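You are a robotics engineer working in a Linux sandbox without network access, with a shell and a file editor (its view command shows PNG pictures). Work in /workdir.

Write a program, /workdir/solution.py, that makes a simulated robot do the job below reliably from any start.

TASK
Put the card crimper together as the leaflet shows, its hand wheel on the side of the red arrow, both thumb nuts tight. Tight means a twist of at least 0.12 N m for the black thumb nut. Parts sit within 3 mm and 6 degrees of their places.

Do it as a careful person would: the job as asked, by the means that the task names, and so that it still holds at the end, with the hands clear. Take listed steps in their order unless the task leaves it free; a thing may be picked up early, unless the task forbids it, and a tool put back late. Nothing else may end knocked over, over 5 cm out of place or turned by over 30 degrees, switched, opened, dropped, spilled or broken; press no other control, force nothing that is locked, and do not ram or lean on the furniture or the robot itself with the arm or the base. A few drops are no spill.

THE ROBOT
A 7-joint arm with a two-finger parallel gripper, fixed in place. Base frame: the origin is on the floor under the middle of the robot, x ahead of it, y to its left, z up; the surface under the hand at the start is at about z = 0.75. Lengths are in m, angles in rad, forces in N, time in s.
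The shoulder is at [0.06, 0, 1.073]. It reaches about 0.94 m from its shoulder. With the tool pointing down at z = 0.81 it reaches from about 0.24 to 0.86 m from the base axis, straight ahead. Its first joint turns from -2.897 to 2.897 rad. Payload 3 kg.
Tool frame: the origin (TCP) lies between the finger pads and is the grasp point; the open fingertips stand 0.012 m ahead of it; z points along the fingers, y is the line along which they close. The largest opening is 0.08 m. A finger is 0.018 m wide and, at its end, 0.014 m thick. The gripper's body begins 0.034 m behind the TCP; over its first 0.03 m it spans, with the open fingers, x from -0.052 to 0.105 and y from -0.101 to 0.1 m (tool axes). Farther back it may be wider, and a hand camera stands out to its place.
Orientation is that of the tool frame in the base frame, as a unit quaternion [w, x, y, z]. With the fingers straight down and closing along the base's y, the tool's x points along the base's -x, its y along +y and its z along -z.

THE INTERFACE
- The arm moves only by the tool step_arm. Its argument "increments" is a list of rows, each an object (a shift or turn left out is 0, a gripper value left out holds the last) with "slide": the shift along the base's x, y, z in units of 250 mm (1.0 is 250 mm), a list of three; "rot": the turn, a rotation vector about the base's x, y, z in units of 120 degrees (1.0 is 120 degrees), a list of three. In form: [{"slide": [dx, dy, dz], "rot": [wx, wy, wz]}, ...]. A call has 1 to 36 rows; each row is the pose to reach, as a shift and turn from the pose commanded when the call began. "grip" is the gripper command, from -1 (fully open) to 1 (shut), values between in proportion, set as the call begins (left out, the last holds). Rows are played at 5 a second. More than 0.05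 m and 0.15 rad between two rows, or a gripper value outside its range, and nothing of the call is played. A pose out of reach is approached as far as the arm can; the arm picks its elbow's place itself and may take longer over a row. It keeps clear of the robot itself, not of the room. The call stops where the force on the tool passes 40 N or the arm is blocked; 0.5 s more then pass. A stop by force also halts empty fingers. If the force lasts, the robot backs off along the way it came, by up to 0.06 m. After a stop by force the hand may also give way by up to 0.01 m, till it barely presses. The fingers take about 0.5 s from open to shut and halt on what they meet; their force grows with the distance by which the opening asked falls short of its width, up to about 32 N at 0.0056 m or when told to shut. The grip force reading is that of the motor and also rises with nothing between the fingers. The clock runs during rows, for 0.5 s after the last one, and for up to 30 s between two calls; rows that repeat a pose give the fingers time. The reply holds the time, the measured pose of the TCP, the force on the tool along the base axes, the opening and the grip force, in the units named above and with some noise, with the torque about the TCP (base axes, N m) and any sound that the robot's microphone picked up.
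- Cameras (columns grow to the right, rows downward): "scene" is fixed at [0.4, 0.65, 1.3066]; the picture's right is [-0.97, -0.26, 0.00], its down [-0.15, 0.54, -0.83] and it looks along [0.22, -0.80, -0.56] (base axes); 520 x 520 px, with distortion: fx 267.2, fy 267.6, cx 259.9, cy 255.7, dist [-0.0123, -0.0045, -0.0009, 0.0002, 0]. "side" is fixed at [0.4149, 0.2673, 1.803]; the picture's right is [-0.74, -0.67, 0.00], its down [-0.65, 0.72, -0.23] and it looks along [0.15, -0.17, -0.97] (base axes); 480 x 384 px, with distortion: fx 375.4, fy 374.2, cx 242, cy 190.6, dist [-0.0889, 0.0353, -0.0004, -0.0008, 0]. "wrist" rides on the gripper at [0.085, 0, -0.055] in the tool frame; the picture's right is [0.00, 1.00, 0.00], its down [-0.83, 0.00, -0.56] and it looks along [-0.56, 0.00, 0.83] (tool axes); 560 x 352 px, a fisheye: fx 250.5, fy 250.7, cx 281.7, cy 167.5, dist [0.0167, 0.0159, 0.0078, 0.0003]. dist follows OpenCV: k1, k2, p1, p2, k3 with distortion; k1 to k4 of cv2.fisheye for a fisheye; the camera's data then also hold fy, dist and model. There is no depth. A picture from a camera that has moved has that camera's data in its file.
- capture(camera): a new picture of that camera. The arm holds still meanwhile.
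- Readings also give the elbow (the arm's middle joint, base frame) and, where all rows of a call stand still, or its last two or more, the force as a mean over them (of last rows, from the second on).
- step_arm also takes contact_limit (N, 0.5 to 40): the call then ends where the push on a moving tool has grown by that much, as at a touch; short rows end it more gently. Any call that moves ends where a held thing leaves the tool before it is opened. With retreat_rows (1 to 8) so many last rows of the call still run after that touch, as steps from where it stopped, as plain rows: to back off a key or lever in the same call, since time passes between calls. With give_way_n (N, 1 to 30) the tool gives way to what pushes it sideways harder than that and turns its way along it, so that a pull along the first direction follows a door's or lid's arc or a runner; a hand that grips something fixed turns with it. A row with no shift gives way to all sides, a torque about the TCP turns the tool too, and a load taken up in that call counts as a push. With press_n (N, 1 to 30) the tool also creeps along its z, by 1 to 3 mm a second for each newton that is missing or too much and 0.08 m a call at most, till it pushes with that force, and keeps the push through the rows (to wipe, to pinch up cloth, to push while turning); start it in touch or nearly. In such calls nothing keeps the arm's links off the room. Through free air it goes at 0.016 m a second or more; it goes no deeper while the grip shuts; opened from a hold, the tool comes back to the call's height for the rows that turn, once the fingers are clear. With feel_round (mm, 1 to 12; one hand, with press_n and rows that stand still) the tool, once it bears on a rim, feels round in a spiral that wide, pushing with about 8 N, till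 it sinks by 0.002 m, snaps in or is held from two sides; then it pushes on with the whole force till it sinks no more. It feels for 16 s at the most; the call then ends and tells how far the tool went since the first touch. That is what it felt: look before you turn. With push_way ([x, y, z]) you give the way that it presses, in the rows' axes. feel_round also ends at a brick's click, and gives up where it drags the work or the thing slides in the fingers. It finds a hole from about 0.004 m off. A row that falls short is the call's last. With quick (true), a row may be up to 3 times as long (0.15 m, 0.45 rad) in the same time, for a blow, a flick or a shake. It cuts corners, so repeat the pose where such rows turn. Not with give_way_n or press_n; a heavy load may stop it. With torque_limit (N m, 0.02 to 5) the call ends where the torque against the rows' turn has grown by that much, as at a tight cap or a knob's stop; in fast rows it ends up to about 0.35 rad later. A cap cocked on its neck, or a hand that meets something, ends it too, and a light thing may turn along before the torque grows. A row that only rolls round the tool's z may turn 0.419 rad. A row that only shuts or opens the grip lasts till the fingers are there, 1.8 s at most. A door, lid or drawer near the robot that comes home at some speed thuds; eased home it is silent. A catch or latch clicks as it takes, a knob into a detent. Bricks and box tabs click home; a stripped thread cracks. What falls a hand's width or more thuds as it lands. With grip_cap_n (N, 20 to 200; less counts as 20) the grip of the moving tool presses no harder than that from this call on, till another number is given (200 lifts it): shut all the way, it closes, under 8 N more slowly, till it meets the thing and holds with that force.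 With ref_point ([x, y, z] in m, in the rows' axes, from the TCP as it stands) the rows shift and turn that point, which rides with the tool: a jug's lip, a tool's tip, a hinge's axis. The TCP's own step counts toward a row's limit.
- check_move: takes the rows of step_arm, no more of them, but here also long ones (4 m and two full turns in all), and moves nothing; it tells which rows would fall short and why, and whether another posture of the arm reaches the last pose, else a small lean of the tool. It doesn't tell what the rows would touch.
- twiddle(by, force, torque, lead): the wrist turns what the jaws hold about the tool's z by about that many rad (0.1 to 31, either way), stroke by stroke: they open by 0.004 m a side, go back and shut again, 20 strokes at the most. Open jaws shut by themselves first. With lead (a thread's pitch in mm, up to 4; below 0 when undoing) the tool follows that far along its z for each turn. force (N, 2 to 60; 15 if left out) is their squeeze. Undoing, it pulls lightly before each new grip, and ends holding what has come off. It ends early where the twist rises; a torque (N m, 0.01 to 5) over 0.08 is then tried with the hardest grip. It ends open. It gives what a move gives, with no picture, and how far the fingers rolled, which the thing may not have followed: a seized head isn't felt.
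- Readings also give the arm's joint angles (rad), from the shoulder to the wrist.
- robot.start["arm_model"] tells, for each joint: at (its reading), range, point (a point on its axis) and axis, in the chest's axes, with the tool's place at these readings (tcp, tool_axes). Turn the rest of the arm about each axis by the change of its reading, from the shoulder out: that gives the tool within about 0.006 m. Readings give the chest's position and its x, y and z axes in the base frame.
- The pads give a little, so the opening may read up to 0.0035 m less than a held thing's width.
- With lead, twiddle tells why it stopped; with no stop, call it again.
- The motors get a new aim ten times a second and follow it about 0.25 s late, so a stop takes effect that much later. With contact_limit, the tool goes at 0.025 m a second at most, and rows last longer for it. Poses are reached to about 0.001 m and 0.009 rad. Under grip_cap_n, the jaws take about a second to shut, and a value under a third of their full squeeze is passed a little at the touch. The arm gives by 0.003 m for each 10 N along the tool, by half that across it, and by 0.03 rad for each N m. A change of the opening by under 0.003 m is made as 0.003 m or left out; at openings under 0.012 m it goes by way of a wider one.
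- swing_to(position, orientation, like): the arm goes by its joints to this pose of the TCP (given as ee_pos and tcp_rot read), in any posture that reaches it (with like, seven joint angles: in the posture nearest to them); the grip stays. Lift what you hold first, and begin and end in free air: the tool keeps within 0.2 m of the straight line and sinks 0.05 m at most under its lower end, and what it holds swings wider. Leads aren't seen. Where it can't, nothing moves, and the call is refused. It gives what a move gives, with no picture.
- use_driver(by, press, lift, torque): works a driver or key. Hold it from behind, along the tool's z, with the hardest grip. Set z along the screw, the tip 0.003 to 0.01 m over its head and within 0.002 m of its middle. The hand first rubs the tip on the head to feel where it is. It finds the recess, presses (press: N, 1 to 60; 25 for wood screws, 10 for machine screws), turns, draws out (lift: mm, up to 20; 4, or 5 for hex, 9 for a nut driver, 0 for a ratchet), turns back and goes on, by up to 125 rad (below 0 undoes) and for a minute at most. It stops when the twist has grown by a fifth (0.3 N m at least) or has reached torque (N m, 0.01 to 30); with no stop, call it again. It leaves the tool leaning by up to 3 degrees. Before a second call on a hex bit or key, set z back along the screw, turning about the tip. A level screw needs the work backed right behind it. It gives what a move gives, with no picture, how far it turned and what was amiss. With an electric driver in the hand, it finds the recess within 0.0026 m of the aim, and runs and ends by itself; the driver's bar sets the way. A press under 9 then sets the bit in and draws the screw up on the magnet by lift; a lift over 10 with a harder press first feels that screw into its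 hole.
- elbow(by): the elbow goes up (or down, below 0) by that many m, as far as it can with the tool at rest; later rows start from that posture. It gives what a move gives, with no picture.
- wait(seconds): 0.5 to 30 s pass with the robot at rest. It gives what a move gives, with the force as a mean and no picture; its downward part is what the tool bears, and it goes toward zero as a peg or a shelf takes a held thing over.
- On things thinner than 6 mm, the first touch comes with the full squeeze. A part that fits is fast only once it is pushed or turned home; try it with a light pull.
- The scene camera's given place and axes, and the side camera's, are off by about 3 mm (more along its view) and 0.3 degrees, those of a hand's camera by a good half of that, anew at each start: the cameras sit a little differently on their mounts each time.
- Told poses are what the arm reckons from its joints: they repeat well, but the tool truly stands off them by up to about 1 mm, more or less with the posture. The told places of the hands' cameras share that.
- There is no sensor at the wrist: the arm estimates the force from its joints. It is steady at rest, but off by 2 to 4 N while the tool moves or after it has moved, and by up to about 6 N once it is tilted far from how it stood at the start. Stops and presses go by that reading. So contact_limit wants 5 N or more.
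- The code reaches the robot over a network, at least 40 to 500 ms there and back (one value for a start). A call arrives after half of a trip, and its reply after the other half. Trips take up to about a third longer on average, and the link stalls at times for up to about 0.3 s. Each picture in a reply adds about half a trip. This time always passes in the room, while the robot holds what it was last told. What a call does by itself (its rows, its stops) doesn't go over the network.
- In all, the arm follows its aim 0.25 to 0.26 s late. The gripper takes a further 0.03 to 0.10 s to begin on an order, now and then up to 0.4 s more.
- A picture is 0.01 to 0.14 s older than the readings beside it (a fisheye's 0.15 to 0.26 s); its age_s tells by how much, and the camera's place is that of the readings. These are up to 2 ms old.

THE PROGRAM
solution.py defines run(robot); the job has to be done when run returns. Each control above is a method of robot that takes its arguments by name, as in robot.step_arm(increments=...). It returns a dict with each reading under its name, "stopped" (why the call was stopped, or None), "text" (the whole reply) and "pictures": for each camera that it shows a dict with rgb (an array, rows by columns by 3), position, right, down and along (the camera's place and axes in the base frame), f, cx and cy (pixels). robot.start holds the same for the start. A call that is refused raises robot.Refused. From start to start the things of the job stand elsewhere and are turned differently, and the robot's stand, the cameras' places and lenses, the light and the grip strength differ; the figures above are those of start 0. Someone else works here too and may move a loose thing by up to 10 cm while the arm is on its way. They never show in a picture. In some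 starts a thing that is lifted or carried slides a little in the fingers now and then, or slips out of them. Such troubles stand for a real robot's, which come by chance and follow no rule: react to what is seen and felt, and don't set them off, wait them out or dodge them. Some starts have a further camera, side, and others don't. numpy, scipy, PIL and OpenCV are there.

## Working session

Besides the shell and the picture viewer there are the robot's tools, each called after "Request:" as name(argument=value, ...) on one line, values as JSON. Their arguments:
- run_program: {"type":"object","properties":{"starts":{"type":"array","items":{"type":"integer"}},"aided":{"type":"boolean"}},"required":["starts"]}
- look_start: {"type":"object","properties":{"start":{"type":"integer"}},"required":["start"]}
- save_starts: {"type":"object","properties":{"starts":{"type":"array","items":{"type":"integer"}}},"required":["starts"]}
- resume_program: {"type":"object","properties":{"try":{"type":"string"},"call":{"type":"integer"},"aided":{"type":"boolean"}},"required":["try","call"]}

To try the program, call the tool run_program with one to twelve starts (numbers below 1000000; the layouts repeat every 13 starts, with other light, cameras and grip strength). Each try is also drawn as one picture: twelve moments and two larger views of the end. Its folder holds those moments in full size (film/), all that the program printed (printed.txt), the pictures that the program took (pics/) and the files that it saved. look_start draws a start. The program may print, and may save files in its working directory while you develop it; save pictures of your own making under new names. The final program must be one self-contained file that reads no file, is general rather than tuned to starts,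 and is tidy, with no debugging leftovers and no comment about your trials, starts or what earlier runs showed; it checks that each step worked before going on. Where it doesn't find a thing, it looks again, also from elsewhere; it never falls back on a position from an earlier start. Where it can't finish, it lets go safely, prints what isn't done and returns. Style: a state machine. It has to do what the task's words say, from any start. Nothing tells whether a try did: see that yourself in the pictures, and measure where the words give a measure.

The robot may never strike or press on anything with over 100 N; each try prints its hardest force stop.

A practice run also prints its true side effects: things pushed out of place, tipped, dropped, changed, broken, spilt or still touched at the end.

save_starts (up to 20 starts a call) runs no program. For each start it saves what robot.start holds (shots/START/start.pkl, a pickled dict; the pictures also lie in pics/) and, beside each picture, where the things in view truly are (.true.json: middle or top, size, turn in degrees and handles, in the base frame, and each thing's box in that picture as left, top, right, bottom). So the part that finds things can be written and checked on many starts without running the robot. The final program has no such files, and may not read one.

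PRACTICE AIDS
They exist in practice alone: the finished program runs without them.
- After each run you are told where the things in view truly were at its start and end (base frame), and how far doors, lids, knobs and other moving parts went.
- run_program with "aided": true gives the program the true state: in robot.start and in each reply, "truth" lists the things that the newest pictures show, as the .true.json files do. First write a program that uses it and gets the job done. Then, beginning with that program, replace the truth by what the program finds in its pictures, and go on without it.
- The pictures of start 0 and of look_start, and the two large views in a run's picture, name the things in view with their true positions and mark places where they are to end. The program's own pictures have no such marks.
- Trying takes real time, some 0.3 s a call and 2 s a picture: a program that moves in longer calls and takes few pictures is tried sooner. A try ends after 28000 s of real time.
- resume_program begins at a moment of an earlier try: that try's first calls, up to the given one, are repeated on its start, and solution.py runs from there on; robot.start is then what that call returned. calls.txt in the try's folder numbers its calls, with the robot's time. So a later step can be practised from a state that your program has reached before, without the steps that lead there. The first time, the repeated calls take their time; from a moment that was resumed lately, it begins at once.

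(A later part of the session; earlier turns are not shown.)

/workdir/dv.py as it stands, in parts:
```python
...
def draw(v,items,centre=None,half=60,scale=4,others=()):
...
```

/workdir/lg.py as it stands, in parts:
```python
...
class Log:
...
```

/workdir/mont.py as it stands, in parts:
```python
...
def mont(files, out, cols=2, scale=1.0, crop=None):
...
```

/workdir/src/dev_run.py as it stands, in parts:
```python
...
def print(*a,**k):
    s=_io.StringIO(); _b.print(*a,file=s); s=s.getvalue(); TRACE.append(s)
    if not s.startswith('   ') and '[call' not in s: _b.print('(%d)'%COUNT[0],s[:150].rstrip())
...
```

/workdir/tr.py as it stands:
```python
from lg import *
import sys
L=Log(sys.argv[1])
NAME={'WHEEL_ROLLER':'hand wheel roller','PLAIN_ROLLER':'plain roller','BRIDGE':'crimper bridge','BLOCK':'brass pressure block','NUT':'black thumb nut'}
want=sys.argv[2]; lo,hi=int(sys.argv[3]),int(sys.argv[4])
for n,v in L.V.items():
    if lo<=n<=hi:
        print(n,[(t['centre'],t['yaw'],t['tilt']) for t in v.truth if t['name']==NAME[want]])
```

```bash
cd /workdir; ls runs; cat runs/015_start3/trace.txt | cut -c1-170 | head -330
```

```text
002_start4
003_start4
004_start3
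005_start4
006_start0
007_start3
008_start6
009_start0
009_start5
010_start1
010_start10
010_start11
010_start12
010_start2
010_start3
010_start4
010_start6
010_start7
010_start8
010_start9
011_start0
011_start12
011_start4
011_start5
011_start7
011_start8
012_start6
013_start6
014_start0
014_start6
015_start1
015_start3
015_start4
015_start5
SWEEP [call 0, t 0, cpu 0] 
    frame 0.72 [672.13 194.67 751.52]
OVERVIEW [call 13, t 19, cpu 3] 
CALIBRATE [call 30, t 39, cpu 4] 
   found 0.83352685 mount [-0.8   0.62  2.42 -5.89 -1.47  0.33]
    board 0.51 [621.58 -75.43 749.56]
    board 0.35 [678.75 456.45 749.88]
    board 0.39 [679.88 456.89 750.13]
    board 0.07 [ 600.58 -209.56  750.  ]
    board 0.11 [653.28  78.07 750.01]
    bridge 0.83 [725.93 -78.21 770.6 ]
    hand wheel roller 0.73 [719.26 473.28 785.14]
    plain roller 0.24 [1018.4   -16.73  773.97]
    plain roller 0.75 [598.4  476.43 775.33]
    brass block 0.65 [567.7  -30.54 758.79]
    brass block 0.67 [ 668.64 -172.87  771.75]
    thumb nut 0.83 [683.3   51.83 759.55]
    thumb nut 0.79 [648.01  56.49 763.34]
   fittings [0.09 0.08 0.18 0.72]
   fittings [0.12 0.01 0.11 0.12]
EXAMINE [call 39, t 56, cpu 33] 
   examine hand wheel roller 0.61 [720.42 473.56 781.65] [-0.17 -0.01  0.99]
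   plan 3.13 False [ 0.02 -0.    0.  ] [ 0.    0.12 -0.99] 0.052000000000000005
PICK [call 46, t 98, cpu 38] [ 0.5   0.86  0.1   1.2  -0.02  1.02 -0.75]
   last look 0.57 [ -0.23  -0.07   0.1  -19.02  -3.02  -0.67]
   gap 0.0357 [-1.4  0.4 -0.6]
ALIGN [call 53, t 113, cpu 39] [ 0.56  1.13  0.09  0.96 -0.2   0.96 -1.02]
   hold 1 [0.52 0.63 0.62] [ -0.37  -0.26  -2.71  -0.33 -28.6    5.81]
   hold 0 [0.66 0.61 0.62] [ 0.01 -0.02 -0.03 -0.04  1.02  1.38]
   frame 0.86 [-0.11 -0.86  0.58 -1.94  1.06  0.  ]
   hold 0 [0.7  0.68 0.68] [-0.02  0.07  0.    0.04 -0.64 -1.19]
   frame 0.82 [-0.07 -0.08 -0.06 -1.62 -0.33  0.87]
INSERT [call 61, t 131, cpu 40] [ 0.77  0.6  -0.48  1.81  0.4   0.82  1.64]
   lowered False 28.3 [-3.7 -2.2 -5.4]
   lowered True 0.7 [-3.1  0.8 -1.1]
RELEASE [call 66, t 146, cpu 40] 
VERIFY [call 68, t 152, cpu 40] 
   frame 0.71 [-0.19  0.1  -0.4   0.64  2.   -1.78]
   over [0.84, 0.79]
   verify 0.84 [-0.13 -1.68  1.22] 0.8
EXAMINE [call 73, t 160, cpu 41] 
   examine plain roller 0.78 [598.1  476.41 776.4 ] [ 0. -0.  1.]
   plan 0.88 False [0. 0. 0.] [ 0.  0. -1.] 0.052000000000000005
PICK [call 78, t 169, cpu 45] [ 0.67  0.7   0.06  1.49 -0.1   1.02 -0.65]
   last look 0.77 [ 0.67  0.85  0.27  0.37  0.77 -3.37]
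   gap 0.0354 [-2.5  0.6  1.1]
ALIGN [call 85, t 184, cpu 45] [ 0.51  0.89  0.28  1.44 -0.3   0.86 -1.81]
   hold 0 [0.72 0.7  0.7 ] [-0.58 -0.22  0.14 -0.02 -1.43  1.65]
   hold 0 [0.71 0.67 0.69] [-0.4   0.07  0.03  0.    0.28 -0.5 ]
   frame 0.81 [ 0.63  0.97 -0.66  3.67 -0.37  0.56]
   hold 0 [0.74 0.69 0.69] [-0.13  0.02  0.05 -0.01 -0.98 -0.48]
   frame 0.79 [-0.01  0.11  0.1   0.64 -0.46  0.26]
INSERT [call 92, t 196, cpu 46] [ 0.26  0.49  0.05  1.95 -0.11  0.6  -1.18]
   lowered True 1.2 [-3.8  1.5 -2.9]
RELEASE [call 96, t 206, cpu 46] 
VERIFY [call 98, t 210, cpu 46] 
   frame 0.73 [-0.26 -0.61  0.25  0.24  0.23  1.  ]
   over [0.71, 0.66]
   verify 0.71 [ 0.6  -0.64 -0.43] 0.4
EXAMINE [call 103, t 220, cpu 47] 
   examine brass block 0.84 [ 668.67 -172.2   772.62] [-0.  0.  1.]
   plan 0.81 False [0.   0.   0.01] [ 0.  0. -1.] 0.039
PICK [call 108, t 230, cpu 50] [-0.08  0.58 -0.2   1.84  0.07  0.8  -0.73]
   last look 0.84 [-0.06  0.25  0.2  -0.43 -1.12  3.13]
   gap 0.0228 [-3.3 -0.5  1.1]
ALIGN [call 115, t 242, cpu 50] [-0.24  0.62 -0.04  1.89  0.04  0.63 -1.3 ]
   hold 1 [0.73 0.83 0.82] [-0.09 -0.17  1.61  2.87 -0.18 -9.76]
   hold 0 [0.86 0.82 0.82] [-0.04  0.01  0.02  0.47  0.36  0.41]
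   frame 0.85 [-0.07  0.44  0.41 -3.43 -4.11  3.88]
   hold 0 [0.86 0.81 0.8 ] [ 0.08  0.   -0.03 -1.14  0.38 -0.52]
   frame 0.8 [ 0.08 -0.27  0.21 -1.42 -1.65 -1.73]
INSERT [call 122, t 257, cpu 52] [ 0.02  0.62  0.45  1.74 -0.35  0.85 -2.53]
   lowered True -0.8 [-5.3 -0.2  1.2]
RELEASE [call 124, t 262, cpu 52] 
VERIFY [call 126, t 266, cpu 52] 
   frame 0.84 [ 0.38 -0.52  0.32 -0.24  3.12 -1.33]
   over [0.8, 0.75]
   verify 0.8 [-0.67  0.52  0.38] 3.6
EXAMINE [call 132, t 279, cpu 52] 
   examine brass block 0.38 [563.39 -30.4  767.21] [-0. -0. -1.]
examine: the brass block is not where it was seen
RECOVER [call 137, t 289, cpu 55] 
OVERVIEW [call 139, t 296, cpu 55] 
    frame 0.14 [762.94 -64.92 750.04]
    frame 0.35 [656.79 191.45 750.  ]
    frame 0.67 [671.73 196.99 749.77]
CALIBRATE [call 156, t 314, cpu 61] 
   found 0.8428014 mount [-0.7   0.42  3.13 -3.16 -2.63 -5.81]
    board 0.51 [677.68 456.47 749.86]
    board 0.5 [686.78 -77.76 749.3 ]
    bridge 0.74 [727.98 -78.71 769.54]
    brass block 0.35 [569.   -33.04 758.36]
    brass block 0.2 [677.55 702.45 776.48]
    thumb nut 0.79 [684.48  50.83 758.14]
    thumb nut 0.83 [649.73  56.17 764.23]
   fittings [0.17 0.66 0.1  0.09]
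   fittings [0.1  0.07 0.02 1.33]
EXAMINE [call 165, t 338, cpu 83] 
   examine brass block 0.65 [567.73 -31.39 758.97] [-1.    0.06 -0.  ]
   plan 3.31 True [0.   0.01 0.01] [ 0.   -0.91 -0.42] 0.039
PICK [call 172, t 372, cpu 87] [ 0.2   0.33 -0.24  2.32  0.04  0.57 -0.7 ]
   last look 0.77 [ 1.43 -0.04 -0.03 -0.11 -3.69  9.27]
   gap 0.0228 [-1.4  1.8  0.5]
SET_DOWN [call 179, t 387, cpu 87] 
   hold 0 [0.33 0.25 0.21] [-0.14 -0.16  0.04  0.37 -0.44 -1.63]
set_down: the brass block sits askew in the fingers
RECOVER [call 181, t 392, cpu 88] 
SET_DOWN [call 183, t 395, cpu 88] 
RECOVER [call 188, t 406, cpu 88] 
OVERVIEW [call 190, t 411, cpu 88] 
    frame 0.18 [703.81 -61.57 750.19]
    frame 0.63 [670.85 196.12 749.17]
CALIBRATE [call 207, t 430, cpu 93] 
   found 0.78812414 mount [-0.01  0.32  2.99 -2.92 -4.75 -7.14]
    board 0.53 [677.99 456.28 749.73]
    board 0.45 [687.46 -77.32 749.44]
    bridge 0.81 [727.74 -77.94 769.96]
    brass block 0.37 [570.69 -26.6  757.85]
    brass block 0.38 [571.63 -25.25 759.77]
    brass block 0.18 [672.69 699.37 769.99]
    thumb nut 0.83 [685.18  51.48 759.4 ]
    thumb nut 0.83 [649.8   56.45 765.32]
   fittings [0.13 0.63 0.1  0.08]
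   fittings [0.08 0.05 0.01 1.37]
EXAMINE [call 216, t 453, cpu 119] 
   examine brass block 0.03 [556.84  -8.82 773.14] [ 0.06 -0.12  0.99]
examine: the brass block is not where it was seen
RECOVER [call 222, t 490, cpu 122] 
SWEEP [call 224, t 497, cpu 122] 
    frame 0.16 [772.67 -52.84 750.04]
    frame 0.56 [671.63 197.39 749.66]
    frame 0.55 [673.16 196.97 749.56]
    frame 0.25 [692.73  55.21 749.9 ]
    frame 0.17 [763.23 -91.02 749.94]
OVERVIEW [call 237, t 516, cpu 131] 
CALIBRATE [call 254, t 542, cpu 132] 
   found 0.7588931 mount [-0.72  0.71  2.88 -2.53 -4.34 -3.93]
    board 0.5 [679.6  455.66 750.53]
    board 0.57 [688.51 -78.27 749.62]
    bridge 0.82 [728.41 -79.43 769.78]
    brass block 0.59 [554.56  28.55 760.67]
    thumb nut 0.87 [684.89  50.25 758.45]
    thumb nut 0.75 [649.37  57.01 766.37]
   fittings [0.2  0.59 0.08 0.1 ]
   fittings [0.13 0.07 0.02 1.51]
EXAMINE [call 263, t 560, cpu 152] 
   examine brass block 0.64 [552.85  27.52 760.15] [-1.   -0.02 -0.  ]
   plan 3.52 True [-0.    0.01  0.01] [ 0.   -0.91 -0.42] 0.039
PICK [call 269, t 591, cpu 157] [ 0.    0.28  0.06  2.37 -0.12  0.56 -0.6 ]
   last look 0.73 [-0.03  0.72 -0.56 -0.36 -0.08  8.36]
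   gap 0.0228 [-2.1  3.3  1.5]
   [276 step_arm] stopped in row 6: the held thing left the tool; the commanded pose is now the measured one [] {'wrist_force': [-0.8, 3.3, 0.0], 'ft_torque': [-0.26, -0.
pick: the brass block has slipped out
RECOVER [call 276, t 606, cpu 157] 
OVERVIEW [call 279, t 613, cpu 157] 
    frame 0.16 [685.3    9.02 750.06]
    frame 0.39 [664.92 194.93 749.81]
    frame 0.63 [671.92 196.66 749.59]
CALIBRATE [call 296, t 632, cpu 163] 
   found 0.81056654 mount [-0.34  1.24  2.89 -3.14 -3.11 -1.27]
    board 0.55 [679.13 456.4  749.65]
    board 0.53 [621.83 -75.94 749.56]
    bridge 0.83 [726.92 -78.82 769.28]
    brass block 0.66 [551.41  28.67 760.6 ]
    thumb nut 0.86 [684.05  51.39 758.56]
    thumb nut 0.86 [648.35  56.38 763.25]
   fittings [0.14 0.71 0.04 0.04]
   fittings [0.07 0.08 0.06 0.02]
EXAMINE [call 305, t 656, cpu 183] 
   examine brass block 0.67 [549.67  28.42 758.89] [-1.   -0.02 -0.  ]
examine: the hand has no room to take the brass block
RECOVER [call 311, t 686, cpu 187] 
OVERVIEW [call 313, t 694, cpu 187] 
    frame 0.19 [707.34 -55.97 750.18]
    frame 0.37 [665.92 197.39 749.87]
    frame 0.66 [672.32 196.55 749.45]
CALIBRATE [call 330, t 712, cpu 193] 
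   found 0.84453684 mount [-0.75  0.67  2.51 -5.29 -1.86 -2.79]
    board 0.59 [678.72 457.52 749.19]
    board 0.59 [686.99 -77.08 748.83]
    bridge 0.8 [726.99 -77.76 770.52]
    brass block 0.65 [550.44  27.98 758.65]
    thumb nut 0.86 [683.92  51.51 758.52]
    thumb nut 0.84 [648.43  56.39 762.97]
   fittings [0.13 0.68 0.09 0.08]
   fittings [0.08 0.07 0.02 1.44]
EXAMINE [call 339, t 736, cpu 210] 
   examine brass block 0.67 [550.24  28.69 759.25] [-1.   -0.02 -0.  ]
   plan 3.68 True [0.   0.01 0.01] [ 0.   -0.91 -0.42] 0.039
PICK [call 345, t 764, cpu 215] [ 0.41  0.29 -0.33  2.38  0.08  0.56 -0.73]
   last look 0.79 [ 1.01 -0.69 -0.05  0.03  4.76  1.62]
   gap 0.0228 [-1.7  0.5  1.3]
SET_DOWN [call 352, t 779, cpu 215] 
   hold 0 [0.83 0.78 0.78] [-0.04  0.04 -0.15  1.48  0.64 -0.37]
EXAMINE [call 358, t 792, cpu 215] 
   examine brass block 0.74 [548.08 -94.64 764.94] [-0. -0.  1.]
   plan 0.8 False [0.   0.   0.01] [ 0.  0. -1.] 0.039
PICK [call 364, t 803, cpu 219] [ 0.02  0.27 -0.2   2.37 -0.    0.56 -0.67]
   last look 0.75 [ 0.36 -0.09 -0.25  8.19 -6.2   6.41]
   gap 0.0228 [-1.9  1.4  0.5]
ALIGN [call 371, t 817, cpu 219] [-0.16  0.36 -0.03  2.4   0.04  0.38 -1.3 ]
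   hold 0 [0.84 0.81 0.81] [-0.25  0.08 -0.06  1.96  0.04  0.57]
   hold 0 [0.85 0.81 0.81] [-0.03 -0.02 -0.03 -0.73  1.23  0.61]
   frame 0.79 [ 0.17  0.07  0.12  1.39 -0.52  0.07]
   hold 0 [0.81 0.75 0.76] [ 0.13  0.    0.02  1.46 -0.23 -0.15]
   frame 0.8 [ 0.03  0.06  0.08  0.34 -2.13  2.6 ]
INSERT [call 378, t 831, cpu 220] [-0.15  0.5   0.38  1.92 -0.26  0.77 -2.78]
   lowered True -0.6 [-2.7  0.1  1.4]
RELEASE [call 381, t 837, cpu 220] 
VERIFY [call 383, t 841, cpu 220] 
   frame 0.79 [ 0.12 -0.26 -0.1  -1.51  0.54  0.41]
   over [0.66, 0.6]
   verify 0.66 [-0.2   0.13 -0.76] 2.9
EXAMINE [call 389, t 854, cpu 221] 
   examine bridge 0.79 [726.7  -78.09 770.83] [-0.  0.  1.]
   plan 0.01 False [0. 0. 0.] [ 0.  0. -1.] 0.07200000000000001
PICK [call 394, t 864, cpu 224] [-0.07  0.55 -0.06  1.74 -0.03  0.92 -0.7 ]
   last look 0.82 [-0.07  0.27  0.21 -1.76  1.27 -2.95]
   gap 0.0558 [-1.8  1.8  0.3]
ALIGN [call 401, t 877, cpu 224] [-0.24  0.74  0.14  1.71 -0.15  0.7  -1.57]
   hold 0 [0.57 0.54 0.54] [-0.45  0.09 -0.18 -1.32 -2.26 -2.15]
   hold 2 [0.21 0.6  0.6 ] [-0.    0.03  2.7   6.49 -1.64 -0.77]
   frame 0.78 [-0.99  0.5  -1.16  0.43  1.33 -4.17]
   hold 1 [0.16 0.69 0.69] [-0.03 -0.03  3.6  -5.36 -1.1   0.69]
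   frame 0.8 [-0.07 -0.05 -0.12 -0.37  0.79 -0.19]
INSERT [call 408, t 887, cpu 226] [ 0.08  0.49  0.25  1.84 -0.16  0.84 -1.16]
   lowered True 1.3 [-2.   0.2 -1.4]
RELEASE [call 412, t 895, cpu 226] 
VERIFY [call 414, t 898, cpu 226] 
   frame 0.51 [ 1.06  0.06  0.39 -0.24  1.14  4.85]
   over [0.8, 0.75]
   verify 0.8 [-1.32  0.37  0.14] 5.6
verify: the bridge is not home
EXAMINE [call 419, t 908, cpu 226] 
   examine bridge 0.69 [669.37 196.95 870.87] [-0.16  0.02  0.99]
   plan 0.01 False [0. 0. 0.] [ 0.  0. -1.] 0.07200000000000001
PICK [call 424, t 917, cpu 229] [ 0.18  0.33  0.14  1.81 -0.11  1.07 -0.65]
   last look 0.68 [ 0.72 -0.04 -0.64 10.41 -0.13 10.77]
   gap 0.0559 [-1.8  0.8  2. ]
ALIGN [call 431, t 929, cpu 229] [ 0.12  0.44  0.2   1.99 -0.25  0.58 -1.09]
   hold 2 [0.51 0.59 0.59] [  0.2    0.95  -0.24 -35.75  -7.42   2.46]
   hold 0 [0.63 0.62 0.62] [-0.03  0.01 -0.01 -0.43 -0.23  0.16]
   frame 0.8 [-0.5   0.23  0.87 -0.11 -1.52 -1.11]
   hold 0 [0.67 0.64 0.64] [-0.    0.    0.01 -0.48 -0.02 -0.11]
   frame 0.8 [ 0.07  0.01  0.01 -0.03 -0.8  -0.26]
INSERT [call 438, t 938, cpu 230] [ 0.12  0.47  0.21  1.88 -0.16  0.76 -1.16]
   lowered True 0.3 [-2.4 -1.1  1.2]
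RELEASE [call 442, t 946, cpu 230] 
VERIFY [call 444, t 949, cpu 230] 
   frame 0.52 [ 0.35 -0.01 -0.21  0.23  0.68  5.81]
   over [0.82, 0.77]
   verify 0.82 [-1.21  0.6  -0.19] 5.2
verify: the bridge is not home
EXAMINE [call 449, t 959, cpu 231] 
   examine bridge 0.69 [669.6  197.24 871.14] [-0.17  0.01  0.99]
   plan 0.0 False [0. 0. 0.] [ 0.  0. -1.] 0.07200000000000001
PICK [call 454, t 968, cpu 234] [ 0.18  0.33  0.13  1.81 -0.11  1.07 -0.65]
   last look 0.71 [ 1.23 -0.03  0.06  1.62  1.55  6.11]
   gap 0.0559 [-2.9  1.9  1.7]
ALIGN [call 461, t 981, cpu 234] [ 0.14  0.43  0.19  1.99 -0.25  0.58 -1.09]
   hold 2 [0.45 0.6  0.61] [ -0.21   0.87   0.58 -33.79  -9.47   0.44]
   hold 0 [0.63 0.62 0.62] [-0.04  0.02  0.   -0.65 -0.25 -0.16]
   frame 0.74 [-0.09  0.29 -0.18  0.17 -1.09 -3.02]
   hold 0 [0.68 0.64 0.67] [-0.01 -0.    0.02 -0.48  0.1  -0.01]
   frame 0.74 [ 0.06  0.01 -0.01  0.23 -0.83 -0.29]
INSERT [call 468, t 990, cpu 235] [ 0.14  0.47  0.19  1.88 -0.16  0.77 -1.18]
   lowered True 0.9 [-2.7  0.5 -1.7]
RELEASE [call 472, t 997, cpu 235] 
VERIFY [call 474, t 1000, cpu 235] 
   frame 0.5 [-0.12 -1.12 -0.46 -1.14  2.38 -2.65]
   over [0.77, 0.72]
   verify 0.77 [-0.29  0.51 -0.24] 5.1
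verify: the bridge is not home
EXAMINE [call 479, t 1011, cpu 236] 
   examine bridge 0.66 [670.83 197.12 870.41] [-0.17  0.01  0.98]
   plan 0.01 False [0. 0. 0.] [ 0.  0. -1.] 0.07200000000000001
PICK [call 484, t 1020, cpu 238] [ 0.19  0.33  0.12  1.81 -0.11  1.07 -0.65]
   last look 0.69 [-0.47 -0.11 -0.25  8.42 -0.08  4.57]
   gap 0.0561 [-0.9  0.9  1.9]
ALIGN [call 491, t 1032, cpu 238] [ 0.14  0.43  0.18  1.99 -0.24  0.58 -1.09]
   [492 step_arm] stopped in row 5: the held thing left the tool; the commanded pose is now the measured one [] {'wrist_force': [-1.3, -0.2, 1.3], 'ft_torque': [-0.07, 0.
align: stopped in row 5: the held thing left the tool; the commanded pose is now the measured one
RECOVER [call 492, t 1033, cpu 238] 
SWEEP [call 495, t 1038, cpu 238] 
    frame 0.67 [672.08 197.68 749.95]
OVERVIEW [call 508, t 1058, cpu 241] 
CALIBRATE [call 525, t 1078, cpu 242] 
   found 0.82064575 mount [-0.62  1.4   1.66 -4.18  4.62  3.22]
    board 0.66 [684.66 -76.18 749.82]
    board 0.5 [679.62 457.02 748.77]
    bridge 0.86 [544.83 173.57 753.65]
    thumb nut 0.79 [683.69  51.35 757.1 ]
    thumb nut 0.85 [648.03  55.55 761.82]
   fittings [0.08 0.07 0.15 0.58]
   fittings [0.01 0.48 0.1  0.09]
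EXAMINE [call 534, t 1095, cpu 258] 
   examine bridge 0.85 [544.99 172.19 752.94] [-0.03 -0.    1.  ]
examine: the hand has no room to take the bridge
RECOVER [call 541, t 1123, cpu 261] 
OVERVIEW [call 543, t 1129, cpu 261] 
    frame 0.64 [669.61 194.56 750.37]
CALIBRATE [call 560, t 1147, cpu 264] 
   found 0.8288332 mount [-0.11  0.48  2.73 -4.07 -4.12 -3.84]
    board 0.58 [686.78 -78.2  749.52]
    board 0.6 [678.67 456.87 749.93]
    bridge 0.85 [545.85 173.24 755.74]
    thumb nut 0.8 [649.33  56.81 763.8 ]
    thumb nut 0.75 [684.48  52.03 758.76]
   fittings [0.07 0.07 0.15 0.64]
   fittings [0.01 0.51 0.08 0.07]
EXAMINE [call 569, t 1166, cpu 273] 
   examine bridge 0.93 [545.   173.52 754.47] [-0.  0.  1.]
   plan 5.4 False [-0.03  0.    0.01] [ 0.  0. -1.] 0.07200000000000001
PICK [call 576, t 1188, cpu 276] [ 0.46  0.2  -0.14  2.36 -0.05  0.66 -0.68]
   last look 0.93 [ 0.03 -0.03 -0.22  0.65 -4.51 -2.84]
   gap 0.0558 [-3.6  1.1  0.8]
ALIGN [call 583, t 1200, cpu 276] [ 0.39  0.39 -0.08  2.4   0.09  0.34 -0.95]
   hold 0 [0.69 0.66 0.66] [-0.04 -0.05 -0.63 -1.04  1.19  0.25]
   hold 0 [0.7  0.66 0.66] [-0.01 -0.   -0.16  2.04 -1.16  0.2 ]
   frame 0.77 [-0.22 -0.55  0.    0.38 -2.3  -1.16]
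   hold 0 [0.69 0.64 0.64] [ 0.   -0.   -0.06  0.01 -0.8   0.03]
   frame 0.75 [ 0.35  0.15  0.05  0.9  -2.86 -0.08]
INSERT [call 590, t 1209, cpu 277] [ 0.31  0.45 -0.05  1.89  0.04  0.81 -1.35]
   lowered True -0.2 [-2.4 -0.6 -0.5]
RELEASE [call 594, t 1217, cpu 277] 
VERIFY [call 596, t 1220, cpu 277] 
   frame 0.46 [ 0.29 -0.37 -0.82 -1.48  1.95 -1.81]
   over [0.79, 0.74]
   verify 0.79 [-0.49  0.17 -0.1 ] 1.7
EXAMINE [call 601, t 1230, cpu 278] 
```

```bash
cd /workdir && cat runs/015_start3/trace.txt | cut -c1-170 | tail -n +331 | head -80; OMP_NUM_THREADS=1 python3 tr.py 015_start3 BRIDGE 394 605; OMP_NUM_THREADS=1 python3 tr.py 015_start3 BLOCK 100 400
```

```text
   examine thumb nut 0.89 [684.43  52.23 758.93] [-0. -0.  1.]
examine: the hand has no room to take the thumb nut
RECOVER [call 606, t 1240, cpu 281] 
OVERVIEW [call 608, t 1248, cpu 281] 
    frame 0.4 [675.91 195.85 749.44]
    frame 0.25 [720.53 269.85 750.02]
    frame 0.4 [675.97 195.8  749.39]
    frame 0.23 [719.98 291.09 750.03]
    frame 0.26 [728.82 126.87 750.21]
CALIBRATE [call 625, t 1265, cpu 290] 
   found 0.6633812 mount [-0.69  0.07  2.93 -5.89 -0.37 -4.97]
    board 0.66 [687.32 -76.88 749.26]
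    board 0.6 [677.3  456.7  748.76]
    thumb nut 0.81 [684.6   51.78 758.28]
    thumb nut 0.85 [648.79  56.09 762.47]
   fittings [0.11 0.09 0.18 0.69]
   fittings [0.02 0.57 0.12 0.11]
EXAMINE [call 634, t 1290, cpu 301] 
   examine thumb nut 0.87 [684.61  51.93 758.55] [-0. -0.  1.]
examine: the hand has no room to take the thumb nut
RECOVER [call 640, t 1313, cpu 304] 
SWEEP [call 642, t 1320, cpu 304] 
    frame 0.54 [670.84 198.49 750.18]
    frame 0.49 [670.35 198.6  750.26]
    frame 0.27 [724.35 258.97 749.96]
    frame 0.31 [726.64 145.05 749.69]
    frame 0.23 [718.04 294.52 750.25]
OVERVIEW [call 655, t 1340, cpu 312] 
CALIBRATE [call 672, t 1366, cpu 313] 
   found 0.6247502 mount [-0.75  0.71  2.65 -6.61 -1.56  1.03]
    board 0.68 [686.62 -77.05 749.4 ]
    board 0.61 [678.63 457.09 749.32]
    thumb nut 0.78 [683.86  51.85 759.02]
    thumb nut 0.85 [647.74  56.63 762.7 ]
   fittings [0.08 0.07 0.13 0.65]
   fittings [0.01 0.54 0.08 0.1 ]
EXAMINE [call 681, t 1383, cpu 327] 
   examine thumb nut 0.85 [684.56  52.17 758.91] [-0. -0.  1.]
examine: the hand has no room to take the thumb nut
RECOVER [call 687, t 1409, cpu 330] 
OVERVIEW [call 689, t 1415, cpu 330] 
    frame 0.5 [671.15 196.81 749.91]
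    frame 0.5 [671.14 196.8  749.89]
    frame 0.27 [684.51 202.91 749.93]
    frame 0.22 [723.65 270.58 749.88]
    frame 0.22 [710.1  198.76 749.87]
CALIBRATE [call 706, t 1433, cpu 340] 
   found 0.64154714 mount [-0.2  -0.55  3.62 -8.56 -1.15 -4.82]
    board 0.66 [685.6  -76.21 748.74]
    board 0.54 [677.39 456.93 748.83]
    thumb nut 0.68 [684.12  52.51 757.74]
    thumb nut 0.8 [648.67  56.78 762.05]
   fittings [0.09 0.07 0.14 0.63]
   fittings [0.02 0.5  0.1  0.1 ]
EXAMINE [call 715, t 1460, cpu 352] 
   examine thumb nut 0.8 [684.32  51.96 754.56] [-0.  0.  1.]
examine: the hand has no room to take the thumb nut
RECOVER [call 721, t 1483, cpu 355] 
OVERVIEW [call 723, t 1490, cpu 355] 
    frame 0.46 [669.99 196.75 749.46]
    frame 0.46 [669.99 196.76 749.46]
    frame 0.18 [714.5  302.46 749.82]
    frame 0.21 [688.98 205.4  749.99]
    frame 0.15 [720.79  57.82 749.95]
CALIBRATE [call 740, t 1509, cpu 366] 
   found 0.70307827 mount [-0.26  1.13  2.37 -6.14  1.46  2.1 ]
    board 0.68 [685.08 -76.51 749.02]
    board 0.57 [677.96 457.48 749.47]
    thumb nut 0.77 [647.73  56.12 761.97]
    thumb nut 0.68 [682.78  51.91 757.68]
   fittings [0.08 0.06 0.14 0.59]
   fittings [0.02 0.55 0.08 0.1 ]
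EXAMINE [call 749, t 1536, cpu 378] 
   examine thumb nut 0.81 [684.74  51.96 757.52] [-0. -0.  1.]
examine: the hand has no room to take the thumb nut
RECOVER [call 755, t 1560, cpu 381] 
REPORT [call 757, t 1567, cpu 381] 
Not done: fitting a thumb nut, fitting a thumb nut, the last check of the thumb nuts
394 [([0.727, -0.078, 0.771], -92.0, 0)]
396 [([0.727, -0.078, 0.771], -92.0, 0)]
403 [([0.756, 0.197, 0.914], -89.0, 0)]
405 [([0.587, 0.194, 0.911], -89.0, 0)]
408 [([0.671, 0.197, 0.897], -90.0, 0)]
417 [([0.671, 0.196, 0.871], -89.0, 3)]
419 [([0.671, 0.196, 0.871], -89.0, 3)]
422 [([0.671, 0.196, 0.871], -89.0, 3)]
424 [([0.671, 0.196, 0.871], -89.0, 3)]
426 [([0.671, 0.196, 0.871], -89.0, 3)]
433 [([0.587, 0.195, 0.913], -89.0, 7)]
435 [([0.757, 0.197, 0.913], -89.0, 7)]
438 [([0.672, 0.197, 0.903], -89.0, 4)]
447 [([0.671, 0.197, 0.871], -89.0, 3)]
449 [([0.671, 0.197, 0.871], -89.0, 3)]
452 [([0.671, 0.197, 0.871], -89.0, 3)]
454 [([0.671, 0.197, 0.871], -89.0, 3)]
456 [([0.671, 0.197, 0.871], -89.0, 3)]
463 [([0.587, 0.195, 0.913], -89.0, 6)]
465 [([0.756, 0.198, 0.913], -89.0, 7)]
468 [([0.672, 0.197, 0.902], -89.0, 4)]
477 [([0.671, 0.197, 0.871], -89.0, 2)]
479 [([0.671, 0.197, 0.871], -89.0, 2)]
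482 [([0.671, 0.197, 0.871], -89.0, 2)]
484 [([0.671, 0.197, 0.871], -89.0, 2)]
486 [([0.671, 0.197, 0.871], -89.0, 2)]
498 [([0.545, 0.174, 0.755], -113.0, 0)]
500 [([0.545, 0.174, 0.755], -113.0, 0)]
502 [([0.545, 0.174, 0.755], -113.0, 0)]
504 [([0.545, 0.174, 0.755], -113.0, 0)]
506 [([0.545, 0.174, 0.755], -113.0, 0)]
508 [([0.545, 0.174, 0.755], -113.0, 0)]
511 [([0.545, 0.174, 0.755], -113.0, 0)]
513 [([0.545, 0.174, 0.755], -113.0, 0)]
515 [([0.545, 0.174, 0.755], -113.0, 0)]
517 [([0.545, 0.174, 0.755], -113.0, 0)]
519 [([0.545, 0.174, 0.755], -113.0, 0)]
521 [([0.545, 0.174, 0.755], -113.0, 0)]
523 [([0.545, 0.174, 0.755], -113.0, 0)]
525 [([0.545, 0.174, 0.755], -113.0, 0)]
528 [([0.545, 0.174, 0.755], -113.0, 0)]
530 [([0.545, 0.174, 0.755], -113.0, 0)]
532 [([0.545, 0.174, 0.755], -113.0, 0)]
534 [([0.545, 0.174, 0.755], -113.0, 0)]
539 [([0.545, 0.174, 0.755], -113.0, 0)]
541 [([0.545, 0.174, 0.755], -113.0, 0)]
546 [([0.545, 0.174, 0.755], -113.0, 0)]
548 [([0.545, 0.174, 0.755], -113.0, 0)]
550 [([0.545, 0.174, 0.755], -113.0, 0)]
552 [([0.545, 0.174, 0.755], -113.0, 0)]
554 [([0.545, 0.174, 0.755], -113.0, 0)]
556 [([0.545, 0.174, 0.755], -113.0, 0)]
558 [([0.545, 0.174, 0.755], -113.0, 0)]
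560 [([0.545, 0.174, 0.755], -113.0, 0)]
563 [([0.545, 0.174, 0.755], -113.0, 0)]
565 [([0.545, 0.174, 0.755], -113.0, 0)]
567 [([0.545, 0.174, 0.755], -113.0, 0)]
569 [([0.545, 0.174, 0.755], -113.0, 0)]
574 [([0.545, 0.174, 0.755], -113.0, 0)]
576 [([0.545, 0.174, 0.755], -113.0, 0)]
578 [([0.545, 0.174, 0.755], -113.0, 0)]
585 [([0.587, 0.196, 0.914], -89.0, 0)]
587 [([0.757, 0.198, 0.914], -89.0, 0)]
590 [([0.671, 0.197, 0.902], -89.0, 0)]
599 [([0.671, 0.196, 0.871], -90.0, 2)]
601 [([0.671, 0.196, 0.871], -90.0, 2)]
604 [([0.671, 0.196, 0.871], -90.0, 2)]
101 [([0.568, -0.031, 0.759], -94.0, 90), ([0.668, -0.172, 0.773], 147.0, 0)]
103 [([0.568, -0.031, 0.759], -94.0, 90), ([0.668, -0.172, 0.773], 147.0, 0)]
106 [([0.568, -0.031, 0.759], -94.0, 90), ([0.668, -0.172, 0.773], 147.0, 0)]
108 [([0.568, -0.031, 0.759], -94.0, 90), ([0.668, -0.172, 0.773], 147.0, 0)]
110 [([0.568, -0.031, 0.759], -94.0, 90), ([0.668, -0.172, 0.773], 147.0, 0)]
117 [([0.568, -0.031, 0.759], -94.0, 90), ([0.673, 0.182, 0.922], -89.0, 0)]
119 [([0.568, -0.031, 0.759], -94.0, 90), ([0.67, 0.35, 0.922], -89.0, 0)]
122 [([0.568, -0.031, 0.759], -94.0, 90), ([0.67, 0.266, 0.874], -89.0, 0)]
130 [([0.568, -0.031, 0.759], -94.0, 90), ([0.67, 0.267, 0.851], -89.0, 3)]
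132 [([0.568, -0.031, 0.759], -94.0, 90), ([0.67, 0.267, 0.851], -89.0, 3)]
135 [([0.568, -0.031, 0.759], -94.0, 90), ([0.67, 0.267, 0.851], -89.0, 3)]
137 [([0.568, -0.031, 0.759], -94.0, 90), ([0.67, 0.267, 0.851], -89.0, 3)]
142 [([0.568, -0.031, 0.759], -94.0, 90), ([0.67, 0.267, 0.851], -89.0, 3)]
144 [([0.568, -0.031, 0.759], -94.0, 90), ([0.67, 0.267, 0.851], -89.0, 3)]
146 [([0.568, -0.031, 0.759], -94.0, 90), ([0.67, 0.267, 0.851], -89.0, 3)]
148 [([0.568, -0.031, 0.759], -94.0, 90), ([0.67, 0.267, 0.851], -89.0, 3)]
150 [([0.568, -0.031, 0.759], -94.0, 90), ([0.67, 0.267, 0.851], -89.0, 3)]
152 [([0.568, -0.031, 0.759], -94.0, 90), ([0.67, 0.267, 0.851], -89.0, 3)]
154 [([0.568, -0.031, 0.759], -94.0, 90), ([0.67, 0.267, 0.851], -89.0, 3)]
156 [([0.568, -0.031, 0.759], -94.0, 90), ([0.67, 0.267, 0.851], -89.0, 3)]
159 [([0.568, -0.031, 0.759], -94.0, 90), ([0.67, 0.267, 0.851], -89.0, 3)]
161 [([0.568, -0.031, 0.759], -94.0, 90), ([0.67, 0.267, 0.851], -89.0, 3)]
163 [([0.568, -0.031, 0.759], -94.0, 90), ([0.67, 0.267, 0.851], -89.0, 3)]
165 [([0.568, -0.031, 0.759], -94.0, 90), ([0.67, 0.267, 0.851], -89.0, 3)]
170 [([0.568, -0.031, 0.759], -94.0, 90), ([0.67, 0.267, 0.851], -89.0, 3)]
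172 [([0.568, -0.031, 0.759], -94.0, 90), ([0.67, 0.267, 0.851], -89.0, 3)]
174 [([0.568, -0.031, 0.759], -94.0, 90), ([0.67, 0.267, 0.851], -89.0, 3)]
181 [([0.627, -0.078, 0.799], -153.0, 9), ([0.67, 0.267, 0.851], -89.0, 3)]
193 [([0.569, -0.024, 0.759], -93.0, 90), ([0.67, 0.267, 0.851], -89.0, 3)]
195 [([0.569, -0.024, 0.759], -93.0, 90), ([0.67, 0.267, 0.851], -89.0, 3)]
197 [([0.569, -0.024, 0.759], -93.0, 90), ([0.67, 0.267, 0.851], -89.0, 3)]
199 [([0.569, -0.024, 0.759], -93.0, 90), ([0.67, 0.267, 0.851], -89.0, 3)]
201 [([0.569, -0.024, 0.759], -93.0, 90), ([0.67, 0.267, 0.851], -89.0, 3)]
203 [([0.569, -0.024, 0.759], -93.0, 90), ([0.67, 0.267, 0.851], -89.0, 3)]
205 [([0.569, -0.024, 0.759], -93.0, 90), ([0.67, 0.267, 0.851], -89.0, 3)]
207 [([0.569, -0.024, 0.759], -93.0, 90), ([0.67, 0.267, 0.851], -89.0, 3)]
210 [([0.569, -0.024, 0.759], -93.0, 90), ([0.67, 0.267, 0.851], -89.0, 3)]
212 [([0.569, -0.024, 0.759], -93.0, 90), ([0.67, 0.267, 0.851], -89.0, 3)]
214 [([0.569, -0.024, 0.759], -93.0, 90), ([0.67, 0.267, 0.851], -89.0, 3)]
216 [([0.569, -0.024, 0.759], -93.0, 90), ([0.67, 0.267, 0.851], -89.0, 3)]
220 [([0.553, 0.028, 0.759], -89.0, 90), ([0.67, 0.267, 0.851], -89.0, 3)]
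222 [([0.553, 0.028, 0.759], -89.0, 90), ([0.67, 0.267, 0.851], -89.0, 3)]
227 [([0.553, 0.028, 0.759], -89.0, 90), ([0.67, 0.267, 0.851], -89.0, 3)]
229 [([0.553, 0.028, 0.759], -89.0, 90), ([0.67, 0.267, 0.851], -89.0, 3)]
231 [([0.553, 0.028, 0.759], -89.0, 90), ([0.67, 0.267, 0.851], -89.0, 3)]
233 [([0.553, 0.028, 0.759], -89.0, 90), ([0.67, 0.267, 0.851], -89.0, 3)]
235 [([0.553, 0.028, 0.759], -89.0, 90), ([0.67, 0.267, 0.851], -89.0, 3)]
237 [([0.553, 0.028, 0.759], -89.0, 90), ([0.67, 0.267, 0.851], -89.0, 3)]
240 [([0.553, 0.028, 0.759], -89.0, 90), ([0.67, 0.267, 0.851], -89.0, 3)]
242 [([0.553, 0.028, 0.759], -89.0, 90), ([0.67, 0.267, 0.851], -89.0, 3)]
244 [([0.553, 0.028, 0.759], -89.0, 90), ([0.67, 0.267, 0.851], -89.0, 3)]
246 [([0.553, 0.028, 0.759], -89.0, 90), ([0.67, 0.267, 0.851], -89.0, 3)]
248 [([0.553, 0.028, 0.759], -89.0, 90), ([0.67, 0.267, 0.851], -89.0, 3)]
250 [([0.553, 0.028, 0.759], -89.0, 90), ([0.67, 0.267, 0.851], -89.0, 3)]
252 [([0.553, 0.028, 0.759], -89.0, 90), ([0.67, 0.267, 0.851], -89.0, 3)]
254 [([0.553, 0.028, 0.759], -89.0, 90), ([0.67, 0.267, 0.851], -89.0, 3)]
257 [([0.553, 0.028, 0.759], -89.0, 90), ([0.67, 0.267, 0.851], -89.0, 3)]
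259 [([0.553, 0.028, 0.759], -89.0, 90), ([0.67, 0.267, 0.851], -89.0, 3)]
261 [([0.553, 0.028, 0.759], -89.0, 90), ([0.67, 0.267, 0.851], -89.0, 3)]
263 [([0.553, 0.028, 0.759], -89.0, 90), ([0.67, 0.267, 0.851], -89.0, 3)]
267 [([0.553, 0.028, 0.759], -89.0, 90), ([0.67, 0.267, 0.851], -89.0, 3)]
269 [([0.553, 0.028, 0.759], -89.0, 90), ([0.67, 0.267, 0.851], -89.0, 3)]
271 [([0.553, 0.028, 0.759], -89.0, 90), ([0.67, 0.267, 0.851], -89.0, 3)]
282 [([0.55, 0.028, 0.759], -89.0, 90), ([0.67, 0.267, 0.851], -89.0, 3)]
284 [([0.55, 0.028, 0.759], -89.0, 90), ([0.67, 0.267, 0.851], -89.0, 3)]
286 [([0.55, 0.028, 0.759], -89.0, 90), ([0.67, 0.267, 0.851], -89.0, 3)]
288 [([0.55, 0.028, 0.759], -89.0, 90), ([0.67, 0.267, 0.851], -89.0, 3)]
290 [([0.55, 0.028, 0.759], -89.0, 90), ([0.67, 0.267, 0.851], -89.0, 3)]
292 [([0.55, 0.028, 0.759], -89.0, 90), ([0.67, 0.267, 0.851], -89.0, 3)]
294 [([0.55, 0.028, 0.759], -89.0, 90), ([0.67, 0.267, 0.851], -89.0, 3)]
296 [([0.55, 0.028, 0.759], -89.0, 90), ([0.67, 0.267, 0.851], -89.0, 3)]
299 [([0.55, 0.028, 0.759], -89.0, 90), ([0.67, 0.267, 0.851], -89.0, 3)]
301 [([0.55, 0.028, 0.759], -89.0, 90), ([0.67, 0.267, 0.851], -89.0, 3)]
303 [([0.55, 0.028, 0.759], -89.0, 90), ([0.67, 0.267, 0.851], -89.0, 3)]
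305 [([0.55, 0.028, 0.759], -89.0, 90), ([0.67, 0.267, 0.851], -89.0, 3)]
309 [([0.55, 0.028, 0.759], -89.0, 90), ([0.67, 0.267, 0.851], -89.0, 3)]
311 [([0.55, 0.028, 0.759], -89.0, 90), ([0.67, 0.267, 0.851], -89.0, 3)]
316 [([0.55, 0.028, 0.759], -89.0, 90), ([0.67, 0.267, 0.851], -89.0, 3)]
318 [([0.55, 0.028, 0.759], -89.0, 90), ([0.67, 0.267, 0.851], -89.0, 3)]
320 [([0.55, 0.028, 0.759], -89.0, 90), ([0.67, 0.267, 0.851], -89.0, 3)]
322 [([0.55, 0.028, 0.759], -89.0, 90), ([0.67, 0.267, 0.851], -89.0, 3)]
324 [([0.55, 0.028, 0.759], -89.0, 90), ([0.67, 0.267, 0.851], -89.0, 3)]
326 [([0.55, 0.028, 0.759], -89.0, 90), ([0.67, 0.267, 0.851], -89.0, 3)]
328 [([0.55, 0.028, 0.759], -89.0, 90), ([0.67, 0.267, 0.851], -89.0, 3)]
330 [([0.55, 0.028, 0.759], -89.0, 90), ([0.67, 0.267, 0.851], -89.0, 3)]
333 [([0.55, 0.028, 0.759], -89.0, 90), ([0.67, 0.267, 0.851], -89.0, 3)]
335 [([0.55, 0.028, 0.759], -89.0, 90), ([0.67, 0.267, 0.851], -89.0, 3)]
337 [([0.55, 0.028, 0.759], -89.0, 90), ([0.67, 0.267, 0.851], -89.0, 3)]
339 [([0.55, 0.028, 0.759], -89.0, 90), ([0.67, 0.267, 0.851], -89.0, 3)]
343 [([0.55, 0.028, 0.759], -89.0, 90), ([0.67, 0.267, 0.851], -89.0, 3)]
345 [([0.55, 0.028, 0.759], -89.0, 90), ([0.67, 0.267, 0.851], -89.0, 3)]
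347 [([0.55, 0.028, 0.759], -89.0, 90), ([0.67, 0.267, 0.851], -89.0, 3)]
354 [([0.547, -0.097, 0.793], -29.0, 10), ([0.67, 0.267, 0.851], -89.0, 3)]
362 [([0.548, -0.095, 0.765], -28.0, 0), ([0.67, 0.267, 0.851], -89.0, 3)]
364 [([0.548, -0.095, 0.765], -28.0, 0), ([0.67, 0.267, 0.851], -89.0, 3)]
366 [([0.548, -0.095, 0.765], -28.0, 0), ([0.67, 0.267, 0.851], -89.0, 3)]
373 [([0.673, 0.041, 0.924], 91.0, 0), ([0.67, 0.267, 0.851], -89.0, 3)]
375 [([0.671, 0.211, 0.923], 91.0, 0), ([0.67, 0.267, 0.851], -89.0, 3)]
378 [([0.672, 0.126, 0.873], 91.0, 0), ([0.67, 0.267, 0.851], -89.0, 3)]
387 [([0.672, 0.126, 0.851], 91.0, 3), ([0.67, 0.267, 0.851], -89.0, 3)]
389 [([0.672, 0.126, 0.851], 91.0, 3), ([0.67, 0.267, 0.851], -89.0, 3)]
392 [([0.672, 0.126, 0.851], 91.0, 3), ([0.67, 0.267, 0.851], -89.0, 3)]
394 [([0.672, 0.126, 0.851], 91.0, 3), ([0.67, 0.267, 0.851], -89.0, 3)]
396 [([0.672, 0.126, 0.851], 91.0, 3), ([0.67, 0.267, 0.851], -89.0, 3)]
```

```bash
cd /workdir && grep -n -B12 -A25 "not home" runs/015_start4/trace.txt | cut -c1-170; OMP_NUM_THREADS=1 python3 tr.py 015_start4 BLOCK 115 170
```

```text
64-   hold 0 [0.83 0.79 0.79] [-0.17  0.23 -0.12  1.27 -1.    2.12]
65-   hold 0 [0.82 0.73 0.73] [ 0.06 -0.01 -0.06  0.14 -1.37  0.23]
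66-   frame 0.76 [-0.03 -1.38  0.19 -2.08  0.05 -0.86]
67-   hold 0 [0.82 0.76 0.77] [ 0.15  0.01 -0.08 -0.8  -0.48  0.21]
68-   frame 0.75 [ 0.05 -0.26  0.16 -1.59 -0.3  -1.37]
69-INSERT [call 121, t 255, cpu 50] [-0.12  0.06  0.25  2.51 -0.52  0.75 -0.82]
70-   lowered True -1.1 [-1.5 -1.3 -0.7]
71-RELEASE [call 125, t 261, cpu 50] 
72-VERIFY [call 127, t 265, cpu 50] 
73-   frame 0.8 [ 0.17  1.28 -0.57 -1.44  0.71  3.18]
74-   over [0.65, 0.73]
75-   verify 0.73 [ 0.32 -0.65 -0.39] 5.7
76:verify: a brass block is not home
77-EXAMINE [call 132, t 275, cpu 50] 
78-   examine brass block 0.68 [494.75  19.99 850.23] [ 0. -0.  1.]
79-   plan 1.07 False [0.   0.   0.01] [ 0.    0.34 -0.94] 0.039
80-PICK [call 137, t 284, cpu 52] [-0.08  0.03  0.2   2.4  -0.2   0.94 -0.5 ]
81-   last look 0.61 [ 0.3  -1.13  0.07  0.62 -5.01  6.4 ]
82-   gap 0.0226 [-0.2 -1.4  0.2]
83-ALIGN [call 144, t 296, cpu 52] [-0.07  0.04  0.2   2.52 -0.5   0.76 -0.84]
84-   hold 0 [0.78 0.73 0.73] [-0.26  0.21 -0.08  1.38 -0.95  0.16]
85-   hold 0 [0.81 0.77 0.77] [-0.03 -0.   -0.09 -0.18  2.62 -0.91]
86-   frame 0.77 [-0.11 -1.33  0.32  1.19 -1.36 -2.56]
87-   hold 0 [0.81 0.75 0.74] [ 0.25  0.03  0.12 -0.79 -6.91 -1.12]
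88-   frame 0.79 [ 0.09  0.01  0.22 -0.32 -0.74  1.1 ]
89-INSERT [call 151, t 307, cpu 54] [-0.11  0.07  0.24  2.51 -0.51  0.75 -0.83]
90-   lowered True -0.7 [ 0.5 -2.2  1.9]
91-RELEASE [call 155, t 314, cpu 54] 
92-VERIFY [call 157, t 317, cpu 54] 
93-   frame 0.83 [-0.19  1.25 -0.4  -0.81  0.94  1.7 ]
94-   over [0.7, 0.74]
95-   verify 0.74 [ 0.22 -0.76 -0.28] 4.6
96-EXAMINE [call 162, t 327, cpu 54] 
97-   examine brass block 0.66 [ 702.94 -390.74  764.98] [-0.  0.  1.]
98-   plan 0.8 False [0.   0.   0.01] [ 0.  0. -1.] 0.039
99-PICK [call 167, t 337, cpu 58] [-0.56  0.96  0.05  1.14 -0.1   1.1  -0.64]
100-   last look 0.83 [-0.13 -0.37  0.16  6.14 -6.15  5.05]
101-   gap 0.0226 [ 0.6 -2.6  0.7]
116 [([0.703, -0.391, 0.765], -52.0, 0), ([0.579, 0.004, 0.924], 168.0, 0)]
118 [([0.703, -0.391, 0.765], -52.0, 0), ([0.413, 0.038, 0.924], 168.0, 0)]
121 [([0.703, -0.391, 0.765], -52.0, 0), ([0.496, 0.021, 0.874], 169.0, 0)]
130 [([0.703, -0.391, 0.765], -52.0, 0), ([0.495, 0.02, 0.851], 169.0, 0)]
132 [([0.703, -0.391, 0.765], -52.0, 0), ([0.495, 0.02, 0.851], 169.0, 0)]
135 [([0.703, -0.391, 0.765], -52.0, 0), ([0.495, 0.02, 0.851], 169.0, 0)]
137 [([0.703, -0.391, 0.765], -52.0, 0), ([0.495, 0.02, 0.851], 169.0, 0)]
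139 [([0.703, -0.391, 0.765], -52.0, 0), ([0.495, 0.02, 0.851], 169.0, 0)]
146 [([0.703, -0.391, 0.765], -52.0, 0), ([0.414, 0.039, 0.923], 169.0, 1)]
148 [([0.703, -0.391, 0.765], -52.0, 0), ([0.58, 0.004, 0.923], 169.0, 1)]
151 [([0.703, -0.391, 0.765], -52.0, 0), ([0.496, 0.02, 0.873], 169.0, 0)]
160 [([0.703, -0.391, 0.765], -52.0, 0), ([0.496, 0.02, 0.851], 169.0, 0)]
162 [([0.703, -0.391, 0.765], -52.0, 0), ([0.496, 0.02, 0.851], 169.0, 0)]
165 [([0.703, -0.391, 0.765], -52.0, 0), ([0.496, 0.02, 0.851], 169.0, 0)]
167 [([0.703, -0.391, 0.765], -52.0, 0), ([0.496, 0.02, 0.851], 169.0, 0)]
169 [([0.703, -0.391, 0.765], -52.0, 0), ([0.496, 0.02, 0.851], 169.0, 0)]
```

```bash
cd /workdir && cat > t16.py <<'E'
from lg import *
for name in ['014_start0','014_start6','015_start1','015_start4']:
    L=Log(name); n=max(L.V)
    print(name,[(t['name'][-8:],t['centre'][2],t['tilt']) for t in L.V[n].truth if t['centre'][2]>0.79 and 'leaf' not in t['name']])
L=Log('015_start3')
ims=[]
for f in L.fits:
    pass
def crop(n,p,half=(70,55),scale=3):
    v=L.V[n]; im=draw(v,[],p,half,scale); cv2.putText(im,str(n),(5,15),0,0.5,(0,255,255),1); return im
ims=[crop(135,(0.568,-0.031,0.759)),crop(137,(0.568,-0.031,0.759)),crop(170,(0.568,-0.031,0.759)),crop(172,(0.568,-0.031,0.759)),crop(181,(0.627,-0.078,0.799)),crop(354,(0.547,-0.097,0.793))]
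mont(ims,'v/a.png',3)
E
OMP_NUM_THREADS=1 python3 t16.py; ls runs/015_start3 runs/015_start3/film | head -40
```

```text
014_start0 [('er frame', 0.82, 0), ('l roller', 0.794, 15), ('n roller', 0.83, 0), ('re block', 0.851, 1), ('re block', 0.851, 1), ('r bridge', 0.871, 1), ('humb nut', 0.885, 0), ('humb nut', 0.885, 0)]
014_start6 [('er frame', 0.82, 0), ('l roller', 0.794, 0), ('n roller', 0.83, 0), ('re block', 0.851, 1), ('re block', 0.851, 1), ('r bridge', 0.871, 1), ('humb nut', 0.885, 0), ('humb nut', 0.885, 0)]
015_start1 [('er frame', 0.82, 0), ('l roller', 0.794, 0), ('n roller', 0.83, 0), ('re block', 0.851, 1), ('re block', 0.851, 1), ('r bridge', 0.871, 1), ('humb nut', 0.885, 0), ('humb nut', 0.885, 0)]
015_start4 [('er frame', 0.82, 0), ('l roller', 0.794, 120), ('n roller', 0.83, 0), ('re block', 0.851, 1), ('re block', 0.851, 1), ('r bridge', 0.871, 1), ('humb nut', 0.885, 0), ('humb nut', 0.885, 0)]
runs/015_start3:
calls.txt
film
film.png
log.pkl
pics
printed.txt
solution.py
trace.txt

runs/015_start3/film:
00_0s.png
01_38s.png
02_105s.png
03_178s.png
04_248s.png
05_359s.png
06_505s.png
07_719s.png
08_934s.png
09_1150s.png
10_1349s.png
11_1567s.png
```

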